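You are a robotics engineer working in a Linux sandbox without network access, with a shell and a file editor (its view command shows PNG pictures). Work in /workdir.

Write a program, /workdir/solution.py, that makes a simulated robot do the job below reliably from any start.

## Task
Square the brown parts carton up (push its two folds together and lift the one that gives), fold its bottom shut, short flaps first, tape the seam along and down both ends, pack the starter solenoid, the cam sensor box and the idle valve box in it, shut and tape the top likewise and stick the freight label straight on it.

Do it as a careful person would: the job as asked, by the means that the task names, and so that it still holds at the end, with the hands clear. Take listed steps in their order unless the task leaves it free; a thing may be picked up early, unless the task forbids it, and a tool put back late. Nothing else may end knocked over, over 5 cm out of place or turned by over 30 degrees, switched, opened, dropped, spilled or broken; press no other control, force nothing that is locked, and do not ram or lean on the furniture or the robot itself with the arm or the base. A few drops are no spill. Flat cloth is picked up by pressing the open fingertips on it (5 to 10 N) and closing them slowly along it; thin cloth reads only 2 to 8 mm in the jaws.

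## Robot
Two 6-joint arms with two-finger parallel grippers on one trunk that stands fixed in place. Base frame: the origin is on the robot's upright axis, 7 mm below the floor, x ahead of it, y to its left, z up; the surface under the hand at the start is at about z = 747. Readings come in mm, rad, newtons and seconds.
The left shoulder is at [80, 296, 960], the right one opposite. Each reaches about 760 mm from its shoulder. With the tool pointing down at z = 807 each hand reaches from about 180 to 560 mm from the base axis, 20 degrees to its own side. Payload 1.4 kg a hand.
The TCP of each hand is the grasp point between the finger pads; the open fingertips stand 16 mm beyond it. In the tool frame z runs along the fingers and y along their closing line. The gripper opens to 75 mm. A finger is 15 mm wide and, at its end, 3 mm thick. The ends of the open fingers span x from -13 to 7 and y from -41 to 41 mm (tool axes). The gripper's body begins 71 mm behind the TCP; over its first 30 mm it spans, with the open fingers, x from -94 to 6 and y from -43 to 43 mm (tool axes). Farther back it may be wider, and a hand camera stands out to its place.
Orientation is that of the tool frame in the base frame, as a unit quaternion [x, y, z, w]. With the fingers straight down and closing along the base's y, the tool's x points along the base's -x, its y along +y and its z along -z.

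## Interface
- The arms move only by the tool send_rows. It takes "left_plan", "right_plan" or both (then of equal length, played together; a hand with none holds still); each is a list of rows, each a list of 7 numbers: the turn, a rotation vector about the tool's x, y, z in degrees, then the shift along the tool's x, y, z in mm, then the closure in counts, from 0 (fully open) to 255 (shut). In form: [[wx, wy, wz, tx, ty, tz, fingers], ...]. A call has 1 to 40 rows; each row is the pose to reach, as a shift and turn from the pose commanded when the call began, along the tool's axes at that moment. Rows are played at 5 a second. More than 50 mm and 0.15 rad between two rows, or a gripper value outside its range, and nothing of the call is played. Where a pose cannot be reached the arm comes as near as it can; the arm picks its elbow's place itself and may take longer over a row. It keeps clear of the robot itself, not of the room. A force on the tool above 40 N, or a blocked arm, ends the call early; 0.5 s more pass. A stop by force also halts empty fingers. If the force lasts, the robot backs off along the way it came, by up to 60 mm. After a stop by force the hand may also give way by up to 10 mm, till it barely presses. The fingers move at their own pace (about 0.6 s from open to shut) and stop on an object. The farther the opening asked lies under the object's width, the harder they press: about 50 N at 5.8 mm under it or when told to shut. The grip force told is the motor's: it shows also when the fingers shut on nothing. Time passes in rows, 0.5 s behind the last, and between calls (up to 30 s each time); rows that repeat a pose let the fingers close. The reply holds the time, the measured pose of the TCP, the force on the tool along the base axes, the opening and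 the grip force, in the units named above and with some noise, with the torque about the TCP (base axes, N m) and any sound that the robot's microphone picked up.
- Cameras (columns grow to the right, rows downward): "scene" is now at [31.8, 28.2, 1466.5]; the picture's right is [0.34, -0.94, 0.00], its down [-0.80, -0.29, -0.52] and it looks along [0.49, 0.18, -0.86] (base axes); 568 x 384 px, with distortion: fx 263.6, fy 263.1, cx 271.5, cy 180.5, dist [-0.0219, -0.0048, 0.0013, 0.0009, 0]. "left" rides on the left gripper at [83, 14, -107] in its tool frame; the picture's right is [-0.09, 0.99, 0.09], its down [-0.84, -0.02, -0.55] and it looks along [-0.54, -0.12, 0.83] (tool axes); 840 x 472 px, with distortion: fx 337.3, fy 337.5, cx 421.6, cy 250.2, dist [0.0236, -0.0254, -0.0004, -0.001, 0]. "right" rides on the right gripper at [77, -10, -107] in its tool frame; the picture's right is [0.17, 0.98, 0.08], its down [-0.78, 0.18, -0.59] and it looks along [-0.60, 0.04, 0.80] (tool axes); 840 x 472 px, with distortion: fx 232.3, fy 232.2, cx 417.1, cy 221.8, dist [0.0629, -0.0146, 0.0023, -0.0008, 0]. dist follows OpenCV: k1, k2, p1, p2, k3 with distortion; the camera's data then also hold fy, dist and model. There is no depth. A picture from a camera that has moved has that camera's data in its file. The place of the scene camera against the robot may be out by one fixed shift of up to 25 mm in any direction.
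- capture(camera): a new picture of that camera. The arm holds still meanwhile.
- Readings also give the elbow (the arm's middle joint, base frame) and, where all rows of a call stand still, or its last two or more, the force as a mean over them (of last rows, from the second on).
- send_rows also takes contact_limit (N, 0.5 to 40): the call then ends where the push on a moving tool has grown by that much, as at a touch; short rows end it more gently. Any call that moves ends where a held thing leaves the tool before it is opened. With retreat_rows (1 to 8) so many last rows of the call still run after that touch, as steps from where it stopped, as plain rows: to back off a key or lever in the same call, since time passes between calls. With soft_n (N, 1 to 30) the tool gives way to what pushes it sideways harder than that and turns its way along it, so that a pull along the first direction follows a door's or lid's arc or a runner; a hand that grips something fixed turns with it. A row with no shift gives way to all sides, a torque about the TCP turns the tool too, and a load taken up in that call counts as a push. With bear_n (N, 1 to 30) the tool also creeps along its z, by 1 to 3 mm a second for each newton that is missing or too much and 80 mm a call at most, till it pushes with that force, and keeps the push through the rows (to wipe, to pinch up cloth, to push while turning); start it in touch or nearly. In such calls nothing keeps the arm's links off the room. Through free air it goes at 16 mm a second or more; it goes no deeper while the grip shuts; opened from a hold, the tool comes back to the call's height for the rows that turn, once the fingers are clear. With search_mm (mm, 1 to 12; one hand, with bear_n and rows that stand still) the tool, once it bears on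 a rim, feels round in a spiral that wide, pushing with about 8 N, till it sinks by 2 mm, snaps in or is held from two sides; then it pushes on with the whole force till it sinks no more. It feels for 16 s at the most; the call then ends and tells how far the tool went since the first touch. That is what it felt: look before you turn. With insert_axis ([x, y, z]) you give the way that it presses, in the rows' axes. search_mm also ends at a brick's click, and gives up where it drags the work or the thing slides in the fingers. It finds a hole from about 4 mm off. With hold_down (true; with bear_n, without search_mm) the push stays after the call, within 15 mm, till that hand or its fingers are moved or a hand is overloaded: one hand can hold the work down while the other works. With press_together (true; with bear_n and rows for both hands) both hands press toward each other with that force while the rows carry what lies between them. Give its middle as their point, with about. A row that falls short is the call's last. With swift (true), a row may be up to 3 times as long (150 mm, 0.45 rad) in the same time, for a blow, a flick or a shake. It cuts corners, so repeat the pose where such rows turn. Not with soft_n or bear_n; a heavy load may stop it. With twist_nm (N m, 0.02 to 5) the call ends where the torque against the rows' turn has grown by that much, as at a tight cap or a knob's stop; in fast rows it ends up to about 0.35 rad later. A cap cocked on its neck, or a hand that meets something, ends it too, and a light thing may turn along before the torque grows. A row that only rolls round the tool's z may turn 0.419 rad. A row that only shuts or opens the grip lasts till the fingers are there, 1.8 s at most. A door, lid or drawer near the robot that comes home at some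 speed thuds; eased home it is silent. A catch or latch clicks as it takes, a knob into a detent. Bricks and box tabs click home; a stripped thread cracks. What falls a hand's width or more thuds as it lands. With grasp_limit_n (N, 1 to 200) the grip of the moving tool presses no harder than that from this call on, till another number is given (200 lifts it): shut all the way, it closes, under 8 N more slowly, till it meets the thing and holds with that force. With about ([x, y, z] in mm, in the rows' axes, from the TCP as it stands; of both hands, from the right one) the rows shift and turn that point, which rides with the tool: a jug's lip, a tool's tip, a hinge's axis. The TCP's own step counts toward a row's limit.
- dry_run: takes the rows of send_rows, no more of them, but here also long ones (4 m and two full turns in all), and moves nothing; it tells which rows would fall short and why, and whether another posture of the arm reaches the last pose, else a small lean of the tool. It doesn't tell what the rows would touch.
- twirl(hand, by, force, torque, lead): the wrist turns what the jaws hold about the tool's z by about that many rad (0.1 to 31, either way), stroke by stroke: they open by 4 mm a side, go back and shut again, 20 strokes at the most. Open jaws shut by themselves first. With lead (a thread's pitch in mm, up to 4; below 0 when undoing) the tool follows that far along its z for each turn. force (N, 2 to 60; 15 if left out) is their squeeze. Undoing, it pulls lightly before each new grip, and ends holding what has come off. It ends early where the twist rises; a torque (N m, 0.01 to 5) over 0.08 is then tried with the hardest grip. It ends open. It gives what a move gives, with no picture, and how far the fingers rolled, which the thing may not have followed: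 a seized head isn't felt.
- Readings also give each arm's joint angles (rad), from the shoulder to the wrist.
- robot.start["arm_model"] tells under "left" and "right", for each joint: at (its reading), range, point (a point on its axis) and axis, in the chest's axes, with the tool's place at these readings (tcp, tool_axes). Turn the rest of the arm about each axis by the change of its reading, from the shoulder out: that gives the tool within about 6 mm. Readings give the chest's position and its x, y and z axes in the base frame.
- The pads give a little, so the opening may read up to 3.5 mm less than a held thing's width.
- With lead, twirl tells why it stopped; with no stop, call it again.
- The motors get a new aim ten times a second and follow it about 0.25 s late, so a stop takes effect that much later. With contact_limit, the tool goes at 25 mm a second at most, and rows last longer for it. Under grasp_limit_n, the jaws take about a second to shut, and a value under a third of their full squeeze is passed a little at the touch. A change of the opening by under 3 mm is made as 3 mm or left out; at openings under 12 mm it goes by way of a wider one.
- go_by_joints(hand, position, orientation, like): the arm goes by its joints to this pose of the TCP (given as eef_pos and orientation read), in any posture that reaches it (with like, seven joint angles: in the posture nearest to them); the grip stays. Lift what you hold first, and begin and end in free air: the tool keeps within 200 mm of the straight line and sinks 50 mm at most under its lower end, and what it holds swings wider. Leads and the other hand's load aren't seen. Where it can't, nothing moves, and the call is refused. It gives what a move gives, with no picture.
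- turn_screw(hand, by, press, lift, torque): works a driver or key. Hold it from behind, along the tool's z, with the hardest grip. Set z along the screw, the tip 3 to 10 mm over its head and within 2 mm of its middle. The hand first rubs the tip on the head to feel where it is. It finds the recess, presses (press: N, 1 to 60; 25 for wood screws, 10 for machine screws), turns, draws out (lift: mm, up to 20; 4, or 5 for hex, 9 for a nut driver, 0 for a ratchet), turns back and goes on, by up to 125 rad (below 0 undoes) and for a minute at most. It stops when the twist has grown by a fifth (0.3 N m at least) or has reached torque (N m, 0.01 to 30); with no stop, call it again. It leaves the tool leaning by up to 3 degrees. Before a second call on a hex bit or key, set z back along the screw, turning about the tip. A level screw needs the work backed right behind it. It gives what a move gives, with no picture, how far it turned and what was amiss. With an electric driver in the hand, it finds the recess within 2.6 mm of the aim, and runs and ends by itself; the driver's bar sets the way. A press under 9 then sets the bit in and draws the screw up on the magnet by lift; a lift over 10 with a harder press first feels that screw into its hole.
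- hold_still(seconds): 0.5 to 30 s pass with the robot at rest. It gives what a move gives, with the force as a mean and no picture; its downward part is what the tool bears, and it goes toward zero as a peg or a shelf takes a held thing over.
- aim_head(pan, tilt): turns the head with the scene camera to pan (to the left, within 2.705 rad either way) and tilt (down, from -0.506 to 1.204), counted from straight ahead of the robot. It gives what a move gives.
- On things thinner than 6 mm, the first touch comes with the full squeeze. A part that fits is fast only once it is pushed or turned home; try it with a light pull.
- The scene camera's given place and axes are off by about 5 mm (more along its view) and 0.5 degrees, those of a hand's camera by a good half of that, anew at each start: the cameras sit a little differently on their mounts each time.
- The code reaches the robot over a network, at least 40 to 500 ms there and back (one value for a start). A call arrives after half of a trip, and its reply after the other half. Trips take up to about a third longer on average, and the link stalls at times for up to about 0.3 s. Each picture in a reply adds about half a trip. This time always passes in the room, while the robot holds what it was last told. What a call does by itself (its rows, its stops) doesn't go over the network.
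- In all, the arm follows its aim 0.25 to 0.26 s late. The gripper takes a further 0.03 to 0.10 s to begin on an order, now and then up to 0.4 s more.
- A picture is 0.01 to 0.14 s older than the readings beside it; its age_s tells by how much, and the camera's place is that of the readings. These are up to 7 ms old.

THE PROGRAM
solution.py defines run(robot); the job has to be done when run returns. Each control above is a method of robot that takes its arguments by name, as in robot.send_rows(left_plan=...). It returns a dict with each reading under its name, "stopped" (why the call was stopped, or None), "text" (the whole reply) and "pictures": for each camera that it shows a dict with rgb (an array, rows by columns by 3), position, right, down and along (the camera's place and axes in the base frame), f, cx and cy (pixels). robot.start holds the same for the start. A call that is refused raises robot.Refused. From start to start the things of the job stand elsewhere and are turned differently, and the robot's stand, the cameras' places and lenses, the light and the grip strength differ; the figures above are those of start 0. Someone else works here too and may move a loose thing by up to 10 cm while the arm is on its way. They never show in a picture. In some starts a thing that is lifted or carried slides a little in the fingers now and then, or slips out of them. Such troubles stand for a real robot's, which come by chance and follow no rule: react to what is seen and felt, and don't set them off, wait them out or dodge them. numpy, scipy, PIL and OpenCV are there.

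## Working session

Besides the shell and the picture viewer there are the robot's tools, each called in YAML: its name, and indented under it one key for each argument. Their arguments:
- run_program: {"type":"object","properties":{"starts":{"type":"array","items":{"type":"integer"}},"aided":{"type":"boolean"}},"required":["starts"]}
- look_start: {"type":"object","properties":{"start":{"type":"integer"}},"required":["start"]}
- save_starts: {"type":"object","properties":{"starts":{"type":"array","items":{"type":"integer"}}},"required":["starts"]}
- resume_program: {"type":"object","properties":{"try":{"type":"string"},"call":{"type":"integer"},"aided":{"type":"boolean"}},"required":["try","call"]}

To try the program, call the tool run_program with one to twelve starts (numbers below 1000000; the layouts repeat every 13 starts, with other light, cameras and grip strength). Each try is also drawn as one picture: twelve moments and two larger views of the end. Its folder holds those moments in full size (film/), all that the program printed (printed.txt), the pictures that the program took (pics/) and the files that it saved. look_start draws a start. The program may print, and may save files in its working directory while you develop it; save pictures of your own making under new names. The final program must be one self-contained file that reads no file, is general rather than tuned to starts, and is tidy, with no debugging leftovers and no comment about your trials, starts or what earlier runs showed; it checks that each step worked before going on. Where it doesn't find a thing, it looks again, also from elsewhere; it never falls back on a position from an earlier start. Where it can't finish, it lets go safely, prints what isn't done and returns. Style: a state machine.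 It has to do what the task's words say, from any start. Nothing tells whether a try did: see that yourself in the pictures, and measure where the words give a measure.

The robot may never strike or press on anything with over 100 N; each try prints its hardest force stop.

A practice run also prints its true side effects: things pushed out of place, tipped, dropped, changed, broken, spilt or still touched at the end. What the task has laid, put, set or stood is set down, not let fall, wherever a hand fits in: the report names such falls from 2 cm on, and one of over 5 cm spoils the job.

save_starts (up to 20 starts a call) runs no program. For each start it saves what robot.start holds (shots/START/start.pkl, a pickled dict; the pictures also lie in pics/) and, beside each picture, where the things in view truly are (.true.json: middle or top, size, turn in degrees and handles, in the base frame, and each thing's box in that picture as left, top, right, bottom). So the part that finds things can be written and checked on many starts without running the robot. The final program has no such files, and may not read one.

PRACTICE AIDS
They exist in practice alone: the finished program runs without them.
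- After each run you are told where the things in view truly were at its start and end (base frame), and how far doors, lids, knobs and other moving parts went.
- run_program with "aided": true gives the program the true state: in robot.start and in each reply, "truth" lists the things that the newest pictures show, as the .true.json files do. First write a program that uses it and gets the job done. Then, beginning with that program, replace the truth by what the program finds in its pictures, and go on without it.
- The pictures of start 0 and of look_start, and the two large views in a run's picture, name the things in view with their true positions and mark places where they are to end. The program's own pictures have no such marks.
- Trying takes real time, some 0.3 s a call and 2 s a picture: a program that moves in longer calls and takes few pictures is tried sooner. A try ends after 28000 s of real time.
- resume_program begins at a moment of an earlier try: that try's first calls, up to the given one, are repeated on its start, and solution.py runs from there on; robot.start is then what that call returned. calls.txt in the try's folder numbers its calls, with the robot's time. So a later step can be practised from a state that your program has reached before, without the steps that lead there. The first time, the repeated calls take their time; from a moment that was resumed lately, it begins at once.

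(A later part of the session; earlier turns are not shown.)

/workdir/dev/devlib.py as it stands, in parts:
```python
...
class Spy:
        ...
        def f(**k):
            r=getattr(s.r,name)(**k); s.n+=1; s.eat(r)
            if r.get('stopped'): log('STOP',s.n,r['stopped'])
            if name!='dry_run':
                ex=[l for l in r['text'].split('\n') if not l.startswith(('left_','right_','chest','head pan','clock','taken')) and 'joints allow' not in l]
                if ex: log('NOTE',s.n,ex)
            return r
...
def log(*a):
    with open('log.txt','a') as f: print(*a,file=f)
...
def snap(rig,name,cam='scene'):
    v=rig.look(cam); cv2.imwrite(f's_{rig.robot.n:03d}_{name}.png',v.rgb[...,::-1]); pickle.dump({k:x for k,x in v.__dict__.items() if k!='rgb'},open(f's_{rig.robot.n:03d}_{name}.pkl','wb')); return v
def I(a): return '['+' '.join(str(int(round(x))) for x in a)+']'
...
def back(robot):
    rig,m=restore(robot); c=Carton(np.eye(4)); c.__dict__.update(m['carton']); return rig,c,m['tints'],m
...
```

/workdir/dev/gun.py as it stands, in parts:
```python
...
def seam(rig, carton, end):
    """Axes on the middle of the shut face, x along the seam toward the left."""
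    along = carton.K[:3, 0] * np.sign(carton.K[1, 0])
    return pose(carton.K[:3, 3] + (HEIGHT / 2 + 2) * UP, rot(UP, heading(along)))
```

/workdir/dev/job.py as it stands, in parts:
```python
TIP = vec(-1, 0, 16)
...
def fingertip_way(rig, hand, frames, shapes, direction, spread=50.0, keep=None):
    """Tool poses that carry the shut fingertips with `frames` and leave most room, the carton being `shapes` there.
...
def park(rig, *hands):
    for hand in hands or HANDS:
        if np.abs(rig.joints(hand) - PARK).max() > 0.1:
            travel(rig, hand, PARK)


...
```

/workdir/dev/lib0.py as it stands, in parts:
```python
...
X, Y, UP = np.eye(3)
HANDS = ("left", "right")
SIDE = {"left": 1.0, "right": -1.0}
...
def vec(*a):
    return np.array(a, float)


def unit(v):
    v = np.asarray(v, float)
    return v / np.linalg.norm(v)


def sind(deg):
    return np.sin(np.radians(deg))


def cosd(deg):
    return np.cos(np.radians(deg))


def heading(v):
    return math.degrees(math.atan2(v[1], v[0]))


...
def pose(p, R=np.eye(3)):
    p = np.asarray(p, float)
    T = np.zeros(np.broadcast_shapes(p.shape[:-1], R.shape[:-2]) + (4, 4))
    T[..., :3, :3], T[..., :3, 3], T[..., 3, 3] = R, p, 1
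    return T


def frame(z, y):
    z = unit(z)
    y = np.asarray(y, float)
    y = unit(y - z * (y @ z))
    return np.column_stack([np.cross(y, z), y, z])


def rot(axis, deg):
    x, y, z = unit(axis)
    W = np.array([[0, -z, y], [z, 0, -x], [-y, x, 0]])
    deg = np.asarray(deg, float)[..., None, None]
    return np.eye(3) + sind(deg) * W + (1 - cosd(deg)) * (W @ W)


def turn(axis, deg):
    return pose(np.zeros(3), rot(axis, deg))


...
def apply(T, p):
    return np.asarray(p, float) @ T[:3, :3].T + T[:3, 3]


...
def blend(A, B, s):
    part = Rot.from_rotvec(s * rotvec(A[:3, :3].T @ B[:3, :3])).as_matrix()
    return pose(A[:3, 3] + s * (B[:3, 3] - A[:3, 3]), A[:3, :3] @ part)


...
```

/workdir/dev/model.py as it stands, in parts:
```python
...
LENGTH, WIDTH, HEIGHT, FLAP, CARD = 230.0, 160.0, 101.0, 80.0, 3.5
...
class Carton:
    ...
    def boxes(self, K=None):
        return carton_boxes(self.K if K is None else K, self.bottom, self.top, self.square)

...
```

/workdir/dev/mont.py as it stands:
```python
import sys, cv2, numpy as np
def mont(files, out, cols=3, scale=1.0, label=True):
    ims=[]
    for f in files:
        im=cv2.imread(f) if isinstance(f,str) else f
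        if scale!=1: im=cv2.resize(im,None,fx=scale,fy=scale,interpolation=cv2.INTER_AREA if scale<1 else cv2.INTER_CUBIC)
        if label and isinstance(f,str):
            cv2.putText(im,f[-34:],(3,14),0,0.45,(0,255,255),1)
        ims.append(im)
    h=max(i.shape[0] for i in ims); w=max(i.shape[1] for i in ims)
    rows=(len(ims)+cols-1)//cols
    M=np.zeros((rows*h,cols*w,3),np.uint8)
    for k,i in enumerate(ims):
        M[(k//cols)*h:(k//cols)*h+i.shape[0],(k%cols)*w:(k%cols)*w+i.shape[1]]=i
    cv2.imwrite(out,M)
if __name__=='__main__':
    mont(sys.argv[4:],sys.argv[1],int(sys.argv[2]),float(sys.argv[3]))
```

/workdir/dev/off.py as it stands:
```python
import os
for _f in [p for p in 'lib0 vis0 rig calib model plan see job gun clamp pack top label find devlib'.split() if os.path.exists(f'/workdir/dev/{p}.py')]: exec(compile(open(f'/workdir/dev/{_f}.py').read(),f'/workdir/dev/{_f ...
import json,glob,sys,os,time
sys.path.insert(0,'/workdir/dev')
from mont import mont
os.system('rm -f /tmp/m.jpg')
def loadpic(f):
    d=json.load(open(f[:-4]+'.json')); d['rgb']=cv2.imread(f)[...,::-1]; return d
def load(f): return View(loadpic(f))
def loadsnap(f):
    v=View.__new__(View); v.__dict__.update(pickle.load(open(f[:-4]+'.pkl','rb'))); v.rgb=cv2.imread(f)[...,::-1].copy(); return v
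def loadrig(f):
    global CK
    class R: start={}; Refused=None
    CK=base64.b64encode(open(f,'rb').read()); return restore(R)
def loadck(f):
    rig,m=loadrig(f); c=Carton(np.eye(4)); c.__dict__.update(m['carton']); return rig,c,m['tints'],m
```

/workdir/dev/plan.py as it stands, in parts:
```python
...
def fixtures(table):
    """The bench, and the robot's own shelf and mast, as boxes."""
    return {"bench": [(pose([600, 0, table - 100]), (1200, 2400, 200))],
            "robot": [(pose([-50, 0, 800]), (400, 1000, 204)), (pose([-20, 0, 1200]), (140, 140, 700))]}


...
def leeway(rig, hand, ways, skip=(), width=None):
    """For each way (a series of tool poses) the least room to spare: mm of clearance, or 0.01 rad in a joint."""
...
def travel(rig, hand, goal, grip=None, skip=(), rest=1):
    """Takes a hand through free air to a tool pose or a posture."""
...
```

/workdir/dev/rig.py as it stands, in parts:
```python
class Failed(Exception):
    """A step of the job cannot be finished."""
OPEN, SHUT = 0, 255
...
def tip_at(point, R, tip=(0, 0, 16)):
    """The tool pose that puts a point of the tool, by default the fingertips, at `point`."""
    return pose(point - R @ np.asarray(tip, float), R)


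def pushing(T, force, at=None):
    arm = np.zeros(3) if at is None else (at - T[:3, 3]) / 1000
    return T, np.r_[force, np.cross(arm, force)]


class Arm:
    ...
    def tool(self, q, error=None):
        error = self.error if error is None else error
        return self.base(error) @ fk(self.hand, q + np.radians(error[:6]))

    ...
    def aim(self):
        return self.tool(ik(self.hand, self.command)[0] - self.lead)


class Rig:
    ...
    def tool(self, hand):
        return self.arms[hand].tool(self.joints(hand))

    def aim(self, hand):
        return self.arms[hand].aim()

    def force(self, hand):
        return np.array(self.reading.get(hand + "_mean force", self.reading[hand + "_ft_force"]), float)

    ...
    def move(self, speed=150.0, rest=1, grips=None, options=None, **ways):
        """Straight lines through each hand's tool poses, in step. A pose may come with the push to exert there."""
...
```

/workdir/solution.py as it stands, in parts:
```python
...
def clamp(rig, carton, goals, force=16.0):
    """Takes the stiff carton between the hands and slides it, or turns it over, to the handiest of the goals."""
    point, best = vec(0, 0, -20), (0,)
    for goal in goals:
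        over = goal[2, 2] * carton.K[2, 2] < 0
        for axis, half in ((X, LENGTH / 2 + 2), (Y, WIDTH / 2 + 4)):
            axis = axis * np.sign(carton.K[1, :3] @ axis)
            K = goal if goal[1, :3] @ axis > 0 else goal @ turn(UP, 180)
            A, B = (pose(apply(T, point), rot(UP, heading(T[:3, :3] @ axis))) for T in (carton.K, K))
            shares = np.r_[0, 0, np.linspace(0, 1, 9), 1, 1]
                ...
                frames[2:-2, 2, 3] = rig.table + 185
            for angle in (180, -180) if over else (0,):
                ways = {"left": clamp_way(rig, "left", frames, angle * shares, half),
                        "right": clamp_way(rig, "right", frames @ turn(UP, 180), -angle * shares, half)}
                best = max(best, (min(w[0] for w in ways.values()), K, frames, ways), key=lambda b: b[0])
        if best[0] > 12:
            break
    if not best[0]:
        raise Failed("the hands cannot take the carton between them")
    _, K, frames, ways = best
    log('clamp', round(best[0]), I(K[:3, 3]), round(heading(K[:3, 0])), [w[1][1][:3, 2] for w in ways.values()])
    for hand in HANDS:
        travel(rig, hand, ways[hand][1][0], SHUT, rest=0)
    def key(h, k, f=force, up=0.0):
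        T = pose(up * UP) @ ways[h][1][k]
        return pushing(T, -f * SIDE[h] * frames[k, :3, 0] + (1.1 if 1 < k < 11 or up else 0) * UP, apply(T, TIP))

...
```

```bash
cd /workdir; ./last | sed 's/W=.*|//'; d=$(ls -d runs/* | tail -1); ./crop 130 30 480 260 1 4 $(ls $d/s_*.png | tail -8)
```

```text
/workdir/runs/046_start8
clamp 7 [440 -110 787] 80 [array([ 0.6, -0.7, -0.4]), array([ 0.1,  0.9, -0.5])]
squeezed [3 3 2][-4 16 -1] [1 -3 -1][4 -17 0] [('b', '[385 -150 864]')]
16 [10 4 14][-4 17 0] [2 -4 1][5 -17 -1] [('b', '[387 -149 865]')]
12 [12 5 14][-3 14 0] [2 -5 1][3 -13 0] [('b', '[387 -148 865]')]
9 [12 5 13][-2 11 0] [2 -5 3][1 -9 0] [('b', '[388 -148 864]')]
7 [11 6 11][-2 9 0] [1 -6 4][0 -7 0] [('b', '[388 -147 864]')]
5 [10 6 8][-1 7 0] [2 -6 0][4 -8 -1] [('b', '[388 -147 864]')]
3 [9 6 7][0 5 0] [2 -6 2][0 -4 0] [('b', '[388 -147 864]')]
[2] [-14 -41 57][1 1 0] [-18 47 10][2 0 0] [('b', '[376 -108 864]')]
seen [473 -91 865] 102 moved [-6 40 0] 90 [90 90 90 90] [0 0 0 0] 0.75 W=89.9 bb=90 fb=90 lb=90
checkpoint up 284
```

View /tmp/m.jpg

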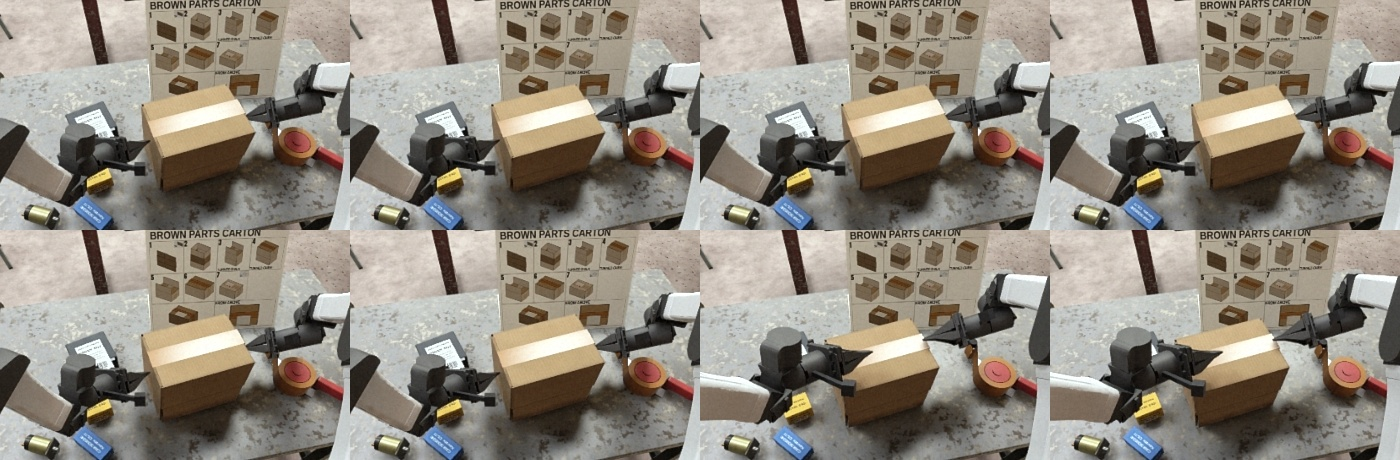

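```bash
cd /workdir; cat > dev/e27.py <<'E'
def main(robot):
    rig,c,tints,m=back(robot); c.square=90.
    S=seam(rig,c,1)
    W=fingertip_way(rig,'right',[S@pose([-70,0,20]),S@pose([-70,0,0])],[c.boxes()]*2,-UP,40)
    travel(rig,'right',W[0],SHUT); rig.move(speed=60,right=[W[1],pushing(W[1],-15*UP,apply(W[1],TIP))])
    P=apply(S,[80,40,0]); t=unit([0.65,0.76,0])
    for slant in (12,25,40):
        out=[]
        for az in (0,45,70,90,110,135,180,-90):
            n=vec(sind(slant)*cosd(az),sind(slant)*sind(az),cosd(slant))
            R=rot(UP,np.arange(0,360,10))@frame(-UP,Y)@frame(n,[.3,1,0]).T
            ways=np.stack([tip_at(P+12*UP,R,TIP),tip_at(P,R,TIP)],1); sp=leeway(rig,'left',ways,('carton',),0.)
            if sp.max()<2: out.append(f'{az}:-'); continue
            w=ways[np.argmax(sp)]; travel(rig,'left',w[0],SHUT,rest=0)
            rig.move(speed=80,rest=2,left=[w[1],pushing(w[1],-6*UP,P)]); a=apply(rig.tool('left'),TIP); f0=rig.force('left')
            rig.move(speed=80,rest=3,left=pushing(w[1],-6*UP+4*t,P)); b=apply(rig.tool('left'),TIP); f=rig.force('left')
            out.append(f'{az}:{(b-a)@t:.0f}mm/{-f@t:.1f}N'); rig.move(speed=120,rest=0,left=[w[1],w[0]])
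        log(slant,*out)
E
./b dev/e27.py runs/046_start8/ck_up.pkl | cut -c1-200
```

```text
call 284
fake: way right 30 [ 0.1 -0.2 -1. ] [1.  0.2 0.1]
12 0:- 45:25mm/-6.8N 70:25mm/-6.8N 90:25mm/-6.8N 110:24mm/-6.8N 135:24mm/-6.8N 180:24mm/-6.8N -90:25mm/-6.8N
25 0:25mm/-6.8N 45:25mm/-6.8N 70:24mm/-6.8N 90:24mm/-6.8N 110:24mm/-6.8N 135:23mm/-6.8N 180:21mm/-6.8N -90:25mm/-6.8N
40 0:24mm/-6.8N 45:24mm/-6.8N 70:23mm/-6.8N 90:23mm/-6.8N 110:22mm/-6.8N 135:20mm/-6.8N 180:19mm/-6.8N -90:24mm/-6.8N 166.2 s
```

resume_program:
  try: "046_start8"
  call: 284

```text
start 8: the program ran to its end; ended at 716 s after 90 calls; force stops 0; side effects: wj carton back bottom is still touched; wj carton front bottom is still touched; picture: runs/047_start8/film.png
truly, at the start (base frame, mm): brown parts carton middle [378.0, -123.0, 734.0], turned -96.0 degrees; starter solenoid middle [320.0, 281.0, 756.0], turned 68.0 degrees; brown parts carton inside top [334.0, -118.0, 816.0], turned -96.0 degrees; cam sensor box middle [309.0, 148.0, 752.0], turned 46.0 degrees; idle valve box middle [412.0, 137.0, 757.0], turned 110.0 degrees; freight label middle [549.0, 137.0, 808.0], turned -69.0 degrees; brown parts carton left wall middle [382.0, -88.0, 741.0], turned to 2.0 degrees (shut 90.0, open 0.0); brown parts carton front bottom flap middle [287.0, -113.0, 734.0], turned to 0.0 degrees (shut 90.0, open 0.0); brown parts carton left bottom flap middle [295.0, -79.0, 741.0], turned to 0.0 degrees (shut 90.0, open 0.0); brown parts carton back wall middle [362.0, -282.0, 744.0], turned to 178.0 degrees (shut 90.0, open 0.0); brown parts carton front top flap middle [469.0, -132.0, 734.0], turned to 0.0 degrees (shut 90.0, open 0.0); brown parts carton left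 top flap middle [469.0, -97.0, 741.0], turned to 0.0 degrees (shut 90.0, open 0.0); brown parts carton back bottom flap middle [271.0, -272.0, 744.0], turned to 0.0 degrees (shut 90.0, open 0.0); brown parts carton back top flap middle [453.0, -291.0, 744.0], turned to 0.0 degrees (shut 90.0, open 0.0); label feeder middle [574.0, 146.0, 770.0], turned -69.0 degrees; red tape gun middle [470.0, -464.0, 761.0], turned -20.0 degrees
truly, at the end (base frame, mm): brown parts carton middle [543.0, -70.0, 864.0], turned 103.0 degrees; starter solenoid middle [320.0, 281.0, 756.0], turned 68.0 degrees; brown parts carton inside top [464.0, -88.0, 908.0], turned 103.0 degrees; cam sensor box middle [309.0, 148.0, 752.0], turned 46.0 degrees; idle valve box middle [412.0, 138.0, 757.0], turned 109.0 degrees; freight label middle [549.0, 137.0, 808.0], turned -69.0 degrees; brown parts carton left bottom flap middle [480.0, -162.0, 910.0], turned to 90.0 degrees (shut 90.0, open 0.0); brown parts carton right bottom flap middle [447.0, -14.0, 910.0], turned to 90.0 degrees (shut 90.0, open 0.0); brown parts carton left wall middle [489.0, -202.0, 864.0], turned to 89.9 degrees (shut 90.0, open 0.0); brown parts carton back bottom flap middle [423.0, -97.0, 914.0], turned to 90.3 degrees (shut 90.0, open 0.0); brown parts carton front bottom flap middle [504.0, -79.0, 914.0], turned to 90.3 degrees (shut 90.0, open 0.0); brown parts carton right wall middle [438.0, 26.0, 864.0], turned to 89.9 degrees (shut 90.0, open 0.0); brown parts carton back wall middle [384.0, -106.0, 864.0], turned to 90.1 degrees (shut 90.0, open 0.0); brown parts carton right top flap middle [438.0, 26.0, 776.0], turned to -0.0 degrees (shut 90.0, open 0.0); brown parts carton back top flap middle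 [381.0, -107.0, 773.0], turned to -4.4 degrees (shut 90.0, open 0.0); label feeder middle [574.0, 146.0, 770.0], turned -69.0 degrees
truly, parts that move: brown parts carton left wall turns from 90 (shut) to 0 (open) degrees: 2 at the start, 2 to 89.9 on the way, 89.9 at the end; brown parts carton front bottom flap turns from 90 (shut) to 0 (open) degrees: 0 at the start, 0 to 90.3 on the way, 90.3 at the end; brown parts carton left bottom flap turns from 90 (shut) to 0 (open) degrees: 0 at the start, 0 to 90 on the way, 90 at the end; brown parts carton back wall turns from 90 (shut) to 0 (open) degrees: 178 at the start, 90.1 to 178 on the way, 90.1 at the end; brown parts carton front top flap turns from 90 (shut) to 0 (open) degrees: 0 at the start, 0 to 0 on the way, 0 at the end; brown parts carton left top flap turns from 90 (shut) to 0 (open) degrees: 0 at the start, 0 to 1.2 on the way, 1.1 at the end; brown parts carton back bottom flap turns from 90 (shut) to 0 (open) degrees: 0 at the start, 0 to 90.3 on the way, 90.3 at the end; brown parts carton back top flap turns from 90 (shut) to 0 (open) degrees: 0 at the start, -5.3 to 0.7 on the way, -4.4 at the end
```

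```bash
cd /workdir; ./last
```

```text
/workdir/runs/047_start8
way right 30 [ 0.1 -0.2 -1. ] [1.  0.2 0.1]
12 0:- 45:6mm/2.1N 70:3mm/3.4N 90:2mm/3.1N 110:2mm/3.0N 135:3mm/3.5N 180:- -90:4mm/3.5N
25 0:5mm/2.8N 45:5mm/2.8N 70:2mm/3.4N 90:3mm/2.7N 110:3mm/3.7N 135:2mm/3.2N 180:2mm/3.9N -90:5mm/3.3N
40 0:4mm/3.2N 45:5mm/2.8N 70:4mm/2.1N 90:2mm/2.8N 110:1mm/2.7N 135:2mm/2.6N 180:2mm/2.5N -90:3mm/3.5N
```

```bash
cd /workdir; cat > dev/e27.py <<'E'
def main(robot):
    rig,c,tints,m=back(robot); c.square=90.
    S=seam(rig,c,1)
    W=fingertip_way(rig,'right',[S@pose([-40,0,20]),S@pose([-40,0,0])],[c.boxes()]*2,-UP,40)
    travel(rig,'right',W[0],SHUT); rig.move(speed=60,right=[W[1],pushing(W[1],-18*UP,apply(W[1],TIP))])
    P=apply(S,[117,0,-60]); N=-S[:3,0]
    for slant in (12,25,38):
        out=[]
        for az in (0,45,90,135,180,-135,-90,-45):
            n=vec(sind(slant)*cosd(az),sind(slant)*sind(az),cosd(slant))
            R=rot(N,np.arange(0,360,10))@frame(N,UP)@frame(n,[.3,1,0]).T
            ways=np.stack([tip_at(P-14*N,R,TIP),tip_at(P,R,TIP)],1); sp=leeway(rig,'left',ways,('carton',),0.)
            if sp.max()<2: out.append(f'{az}:-'); continue
            w=ways[np.argmax(sp)]; travel(rig,'left',w[0],SHUT,rest=0); s=f'{az}:'
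            for t in (UP,S[:3,1]):
                rig.move(speed=80,rest=2,left=[w[1],pushing(w[1],6*N,P)]); a=apply(rig.tool('left'),TIP)
                rig.move(speed=80,rest=3,left=pushing(w[1],6*N+2.5*t,P)); b=apply(rig.tool('left'),TIP); f=rig.force('left')
                s+=f'{(b-a)@t:.0f}/'; rig.move(speed=120,rest=0,left=[w[1],w[0]])
            out.append(s)
        log(slant,*out)
E
./b dev/e27.py runs/046_start8/ck_up.pkl | cut -c1-200
```

```text
call 284
fake: way right 30 [ 0.1 -0.2 -1. ] [0.9 0.5 0. ]
12 0:14/15/ 45:16/15/ 90:18/15/ 135:21/15/ 180:11/14/ -135:12/15/ -90:13/15/ -45:14/15/
25 0:17/15/ 45:- 90:16/14/ 135:21/16/ 180:25/14/ -135:14/16/ -90:15/16/ -45:16/16/
38 0:22/14/ 45:- 90:- 135:15/18/ 180:15/18/ -135:14/18/ -90:16/17/ -45:18/16/ 254.4 s
```

resume_program:
  try: "046_start8"
  call: 284

```text
start 8: the program ran to its end; ended at 818 s after 149 calls; force stops 0; side effects: wj carton back bottom is still touched; wj carton front bottom is still touched; picture: runs/048_start8/film.png
truly, at the start (base frame, mm): brown parts carton middle [378.0, -123.0, 734.0], turned -96.0 degrees; starter solenoid middle [320.0, 281.0, 756.0], turned 68.0 degrees; brown parts carton inside top [334.0, -118.0, 816.0], turned -96.0 degrees; cam sensor box middle [309.0, 148.0, 752.0], turned 46.0 degrees; idle valve box middle [412.0, 137.0, 757.0], turned 110.0 degrees; freight label middle [549.0, 137.0, 808.0], turned -69.0 degrees; brown parts carton left wall middle [382.0, -88.0, 741.0], turned to 2.0 degrees (shut 90.0, open 0.0); brown parts carton front bottom flap middle [287.0, -113.0, 734.0], turned to 0.0 degrees (shut 90.0, open 0.0); brown parts carton left bottom flap middle [295.0, -79.0, 741.0], turned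 to 0.0 degrees (shut 90.0, open 0.0); brown parts carton back wall middle [362.0, -282.0, 744.0], turned to 178.0 degrees (shut 90.0, open 0.0); brown parts carton front top flap middle [469.0, -132.0, 734.0], turned to 0.0 degrees (shut 90.0, open 0.0); brown parts carton left top flap middle [469.0, -97.0, 741.0], turned to 0.0 degrees (shut 90.0, open 0.0); brown parts carton back bottom flap middle [271.0, -272.0, 744.0], turned to 0.0 degrees (shut 90.0, open 0.0); brown parts carton back top flap middle [453.0, -291.0, 744.0], turned to 0.0 degrees (shut 90.0, open 0.0); label feeder middle [574.0, 146.0, 770.0], turned -69.0 degrees; red tape gun middle [470.0, -464.0, 761.0], turned -20.0 degrees
truly, at the end (base frame, mm): brown parts carton middle [541.0, -77.0, 864.0], turned 102.0 degrees; starter solenoid middle [320.0, 281.0, 756.0], turned 68.0 degrees; brown parts carton inside top [461.0, -94.0, 909.0], turned 102.0 degrees; cam sensor box middle [309.0, 148.0, 752.0], turned 46.0 degrees; idle valve box middle [412.0, 138.0, 757.0], turned 109.0 degrees; freight label middle [549.0, 137.0, 808.0], turned -69.0 degrees; brown parts carton right wall middle [436.0, 20.0, 864.0], turned to 89.9 degrees (shut 90.0, open 0.0); brown parts carton left bottom flap middle [477.0, -168.0, 911.0], turned to 90.1 degrees (shut 90.0, open 0.0); brown parts carton back bottom flap middle [421.0, -103.0, 914.0], turned to 90.3 degrees (shut 90.0, open 0.0); brown parts carton front bottom flap middle [501.0, -85.0, 914.0], turned to 90.3 degrees (shut 90.0, open 0.0); brown parts carton right bottom flap middle [445.0, -20.0, 911.0], turned to 90.1 degrees (shut 90.0, open 0.0); brown parts carton right top flap middle [436.0, 20.0, 777.0], turned to -0.0 degrees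 (shut 90.0, open 0.0); brown parts carton left wall middle [486.0, -208.0, 864.0], turned to 89.9 degrees (shut 90.0, open 0.0); brown parts carton back wall middle [381.0, -111.0, 864.0], turned to 90.1 degrees (shut 90.0, open 0.0); brown parts carton back top flap middle [380.0, -112.0, 773.0], turned to -1.0 degrees (shut 90.0, open 0.0); label feeder middle [574.0, 146.0, 770.0], turned -69.0 degrees
truly, parts that move: brown parts carton left wall turns from 90 (shut) to 0 (open) degrees: 2 at the start, 2 to 89.9 on the way, 89.9 at the end; brown parts carton front bottom flap turns from 90 (shut) to 0 (open) degrees: 0 at the start, 0 to 90.3 on the way, 90.3 at the end; brown parts carton left bottom flap turns from 90 (shut) to 0 (open) degrees: 0 at the start, 0 to 90.1 on the way, 90.1 at the end; brown parts carton back wall turns from 90 (shut) to 0 (open) degrees: 178 at the start, 90.1 to 178 on the way, 90.1 at the end; brown parts carton front top flap turns from 90 (shut) to 0 (open) degrees: 0 at the start, 0 to 0 on the way, 0 at the end; brown parts carton left top flap turns from 90 (shut) to 0 (open) degrees: 0 at the start, 0 to 1.1 on the way, 1.1 at the end; brown parts carton back bottom flap turns from 90 (shut) to 0 (open) degrees: 0 at the start, 0 to 90.3 on the way, 90.3 at the end; brown parts carton back top flap turns from 90 (shut) to 0 (open) degrees: 0 at the start, -1.1 to 0.7 on the way, -1 at the end
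```

```bash
cd /workdir; ./last
```

```text
/workdir/runs/048_start8
way right 30 [ 0.1 -0.2 -1. ] [0.9 0.5 0. ]
12 0:0/1/ 45:1/1/ 90:1/1/ 135:1/1/ 180:0/2/ -135:0/1/ -90:0/2/ -45:0/2/
25 0:1/1/ 45:- 90:4/12/ 135:9/13/ 180:1/1/ -135:3/16/ -90:8/14/ -45:6/15/
38 0:1/1/ 45:- 90:- 135:3/18/ 180:2/14/ -135:2/16/ -90:1/10/ -45:8/13/
```

```bash
cd /workdir; cat > dev/clamp.py <<'E'
def clamp_way(rig, hand, frames, rolls, half):
    """Tool poses that keep the pads' ends on a wall, whose outward normal is the x of `frames`, while it rolls.

    Only the pads grip card, so the closing line stays in the wall's plane; the slant about that line is free."""
    slants, starts = np.arange(-16, 65, 8), np.arange(0, 360, 15)
    R = (rot(X, starts[:, None, None] + rolls[None, :, None]) @ frame(-X, Y)) @ rot(Y, -slants)
    points = np.outer(half + np.r_[16, np.zeros(len(rolls) - 2), 16], X)
    tools = frames[:, None] @ tip_at(points[:, None], R, TIP)
    spare = leeway(rig, hand, tools.reshape(-1, 1, 4, 4), ("carton", "arm"), 0.0).reshape(tools.shape[:3])
    cost = np.exp(-np.clip(spare, -30, 35) / 5) + 1e-6 * (slants - 25) ** 2
    change = np.abs(slants[:, None] - slants)
    change = np.where(change > 20, 1e9, 1e-5 * change ** 2)
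    total, before = cost[:, 0], []
    for k in range(1, len(rolls)):
        steps = total[:, None] + change
        before.append(steps.argmin(2))
        total = steps.min(2) + cost[:, k]
    start, last = np.unravel_index(total.argmin(), total.shape)
    path = [last]
    for links_back in before[::-1]:
        path.insert(0, links_back[start, path[0]])
    steps = np.arange(len(rolls))
    return spare[start, steps, path].min(), tools[start, steps, path], slants[path]


def clamp_plan(rig, carton, goals):
    point, best = vec(0, 0, -20), (0,)
    for goal in goals:
        over = goal[2, 2] * carton.K[2, 2] < 0
        for axis, half in ((X, LENGTH / 2 + 2), (Y, WIDTH / 2 + 4)):
            axis = axis * np.sign(carton.K[1, :3] @ axis)
            K = goal if goal[1, :3] @ axis > 0 else goal @ turn(UP, 180)
            A, B = (pose(apply(T, point), rot(UP, heading(T[:3, :3] @ axis))) for T in (carton.K, K))
            if min(A[1, 0], B[1, 0]) < 0.6:
                continue
            shares = np.r_[0, 0, np.linspace(0, 1, 9), 1, 1] if over else np.r_[0, np.linspace(0, 1, 4), 1]
            frames = np.array([blend(A, B, min(1, 1.6 * s) if over else s) for s in shares])
            if over:
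                frames[2:-2, 2, 3] = rig.table + 185
            for angle in (180, -180) if over else (0,):
                ways = {"left": clamp_way(rig, "left", frames, angle * shares, half),
                        "right": clamp_way(rig, "right", frames @ turn(UP, 180), -angle * shares, half)}
                best = max(best, (min(w[0] for w in ways.values()), K, frames, ways), key=lambda b: b[0])
        if best[0] > 12:
            break
    return best


def clamp(rig, carton, goals, force=10.0):
    """Takes the stiff carton between the hands and slides it, or turns it over, to the handiest of the goals."""
    best = clamp_plan(rig, carton, goals)
    if not best[0]:
        raise Failed("the hands cannot take the carton between them")
    _, K, frames, ways = best
    log('clamp', round(best[0]), I(K[:3, 3]), round(heading(K[:3, 0])), [w[2] for w in ways.values()])
    for hand in HANDS:
        travel(rig, hand, ways[hand][1][0], SHUT, rest=0)

    def key(h, k, f=force):
        T = ways[h][1][k]
        return pushing(T, -f * SIDE[h] * frames[k, :3, 0] + 1.1 * (frames[k, 2, 3] > rig.table + 150) * UP, apply(T, TIP))

    def rep(tag):
        snap(rig, 'cl'); t = rig.robot.truth
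        log(tag, *[I(apply(rig.tool(h), TIP) - apply(rig.aim(h), TIP)) + I(rig.force(h)) for h in HANDS], [(k[0], I(t[k]['centre'])) for k in ('carton', 'back wall') if k in rig.robot.fresh])
        return np.linalg.norm(rig.force('left')) > 5
    rig.move(speed=70, **{h: [ways[h][1][1], key(h, 1)] for h in HANDS}); rep('squeezed')
    for part in ([2], [3, 4], [5, 6], [7, 8], [9, 10], [11]) if len(frames) > 8 else ([2, 3, 4],):
        rig.move(speed=120, **{h: [key(h, k) for k in part] for h in HANDS})
        if not rep(part): return
    rig.move(speed=50, **{h: list(ways[h][1][-2:]) for h in HANDS})
    carton.K = K
    rig.room["carton"] = carton.boxes()
    park(rig)


def upright(rig, x, y, yaw):
    return pose([x, y, rig.table + HEIGHT / 2 + 2], rot(UP, yaw) @ rot(X, 180))
E
cat >> dev/off.py <<'E'
LAY=pickle.load(open('/workdir/dev/lay.pkl','rb'))
E
cat > /tmp/a.py <<'E'
exec(open('/workdir/dev/off.py').read())
rig,c,tints,m=loadck('runs/043_start8/ck_taped.pkl'); c.square=90.
b=clamp_plan(rig,c,[upright(rig,420,-110,80)]); print(b[0],[w[2] for w in b[3].values()] if b[0] else '')
rig.room=fixtures(rig.table)
for a in rig.arms.values(): a.error=np.zeros(18)
c.K=pose([485,-130,c.K[2,3]],rot(UP,143))
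for g in ((485,-130,143),(440,-110,155),(400,-110,165),(370,-90,165),(370,-90,180),(420,-60,170),(420,-60,185)):
    t=time.time(); b=clamp_plan(rig,c,[upright(rig,*g)]); print(g,round(time.time()-t,1),[(round(w[0]),I(w[2])) for w in b[3].values()] if b[0] else '')
print(type(LAY),list(LAY[0].items())[:1] if isinstance(LAY[0],dict) else LAY[0][:1])
E
python3 /tmp/a.py
```

```text
0 
(485, -130, 143) 0.1 
(440, -110, 155) 0.0 
(400, -110, 165) 0.1 
(370, -90, 165) 0.1 
(370, -90, 180) 0.1 
(420, -60, 170) 0.1 
(420, -60, 185) 0.0 
<class 'dict'> [('starter solenoid', {'name': 'starter solenoid', 'centre': [343.0, 258.0, 771.0], 'size': [105.0, 53.0, 49.0], 'yaw': -37.0, 'tilt': 0, 'foot_top_z': [747.0, 796.0], 'box': [432, 99, 516, 200]})]
```

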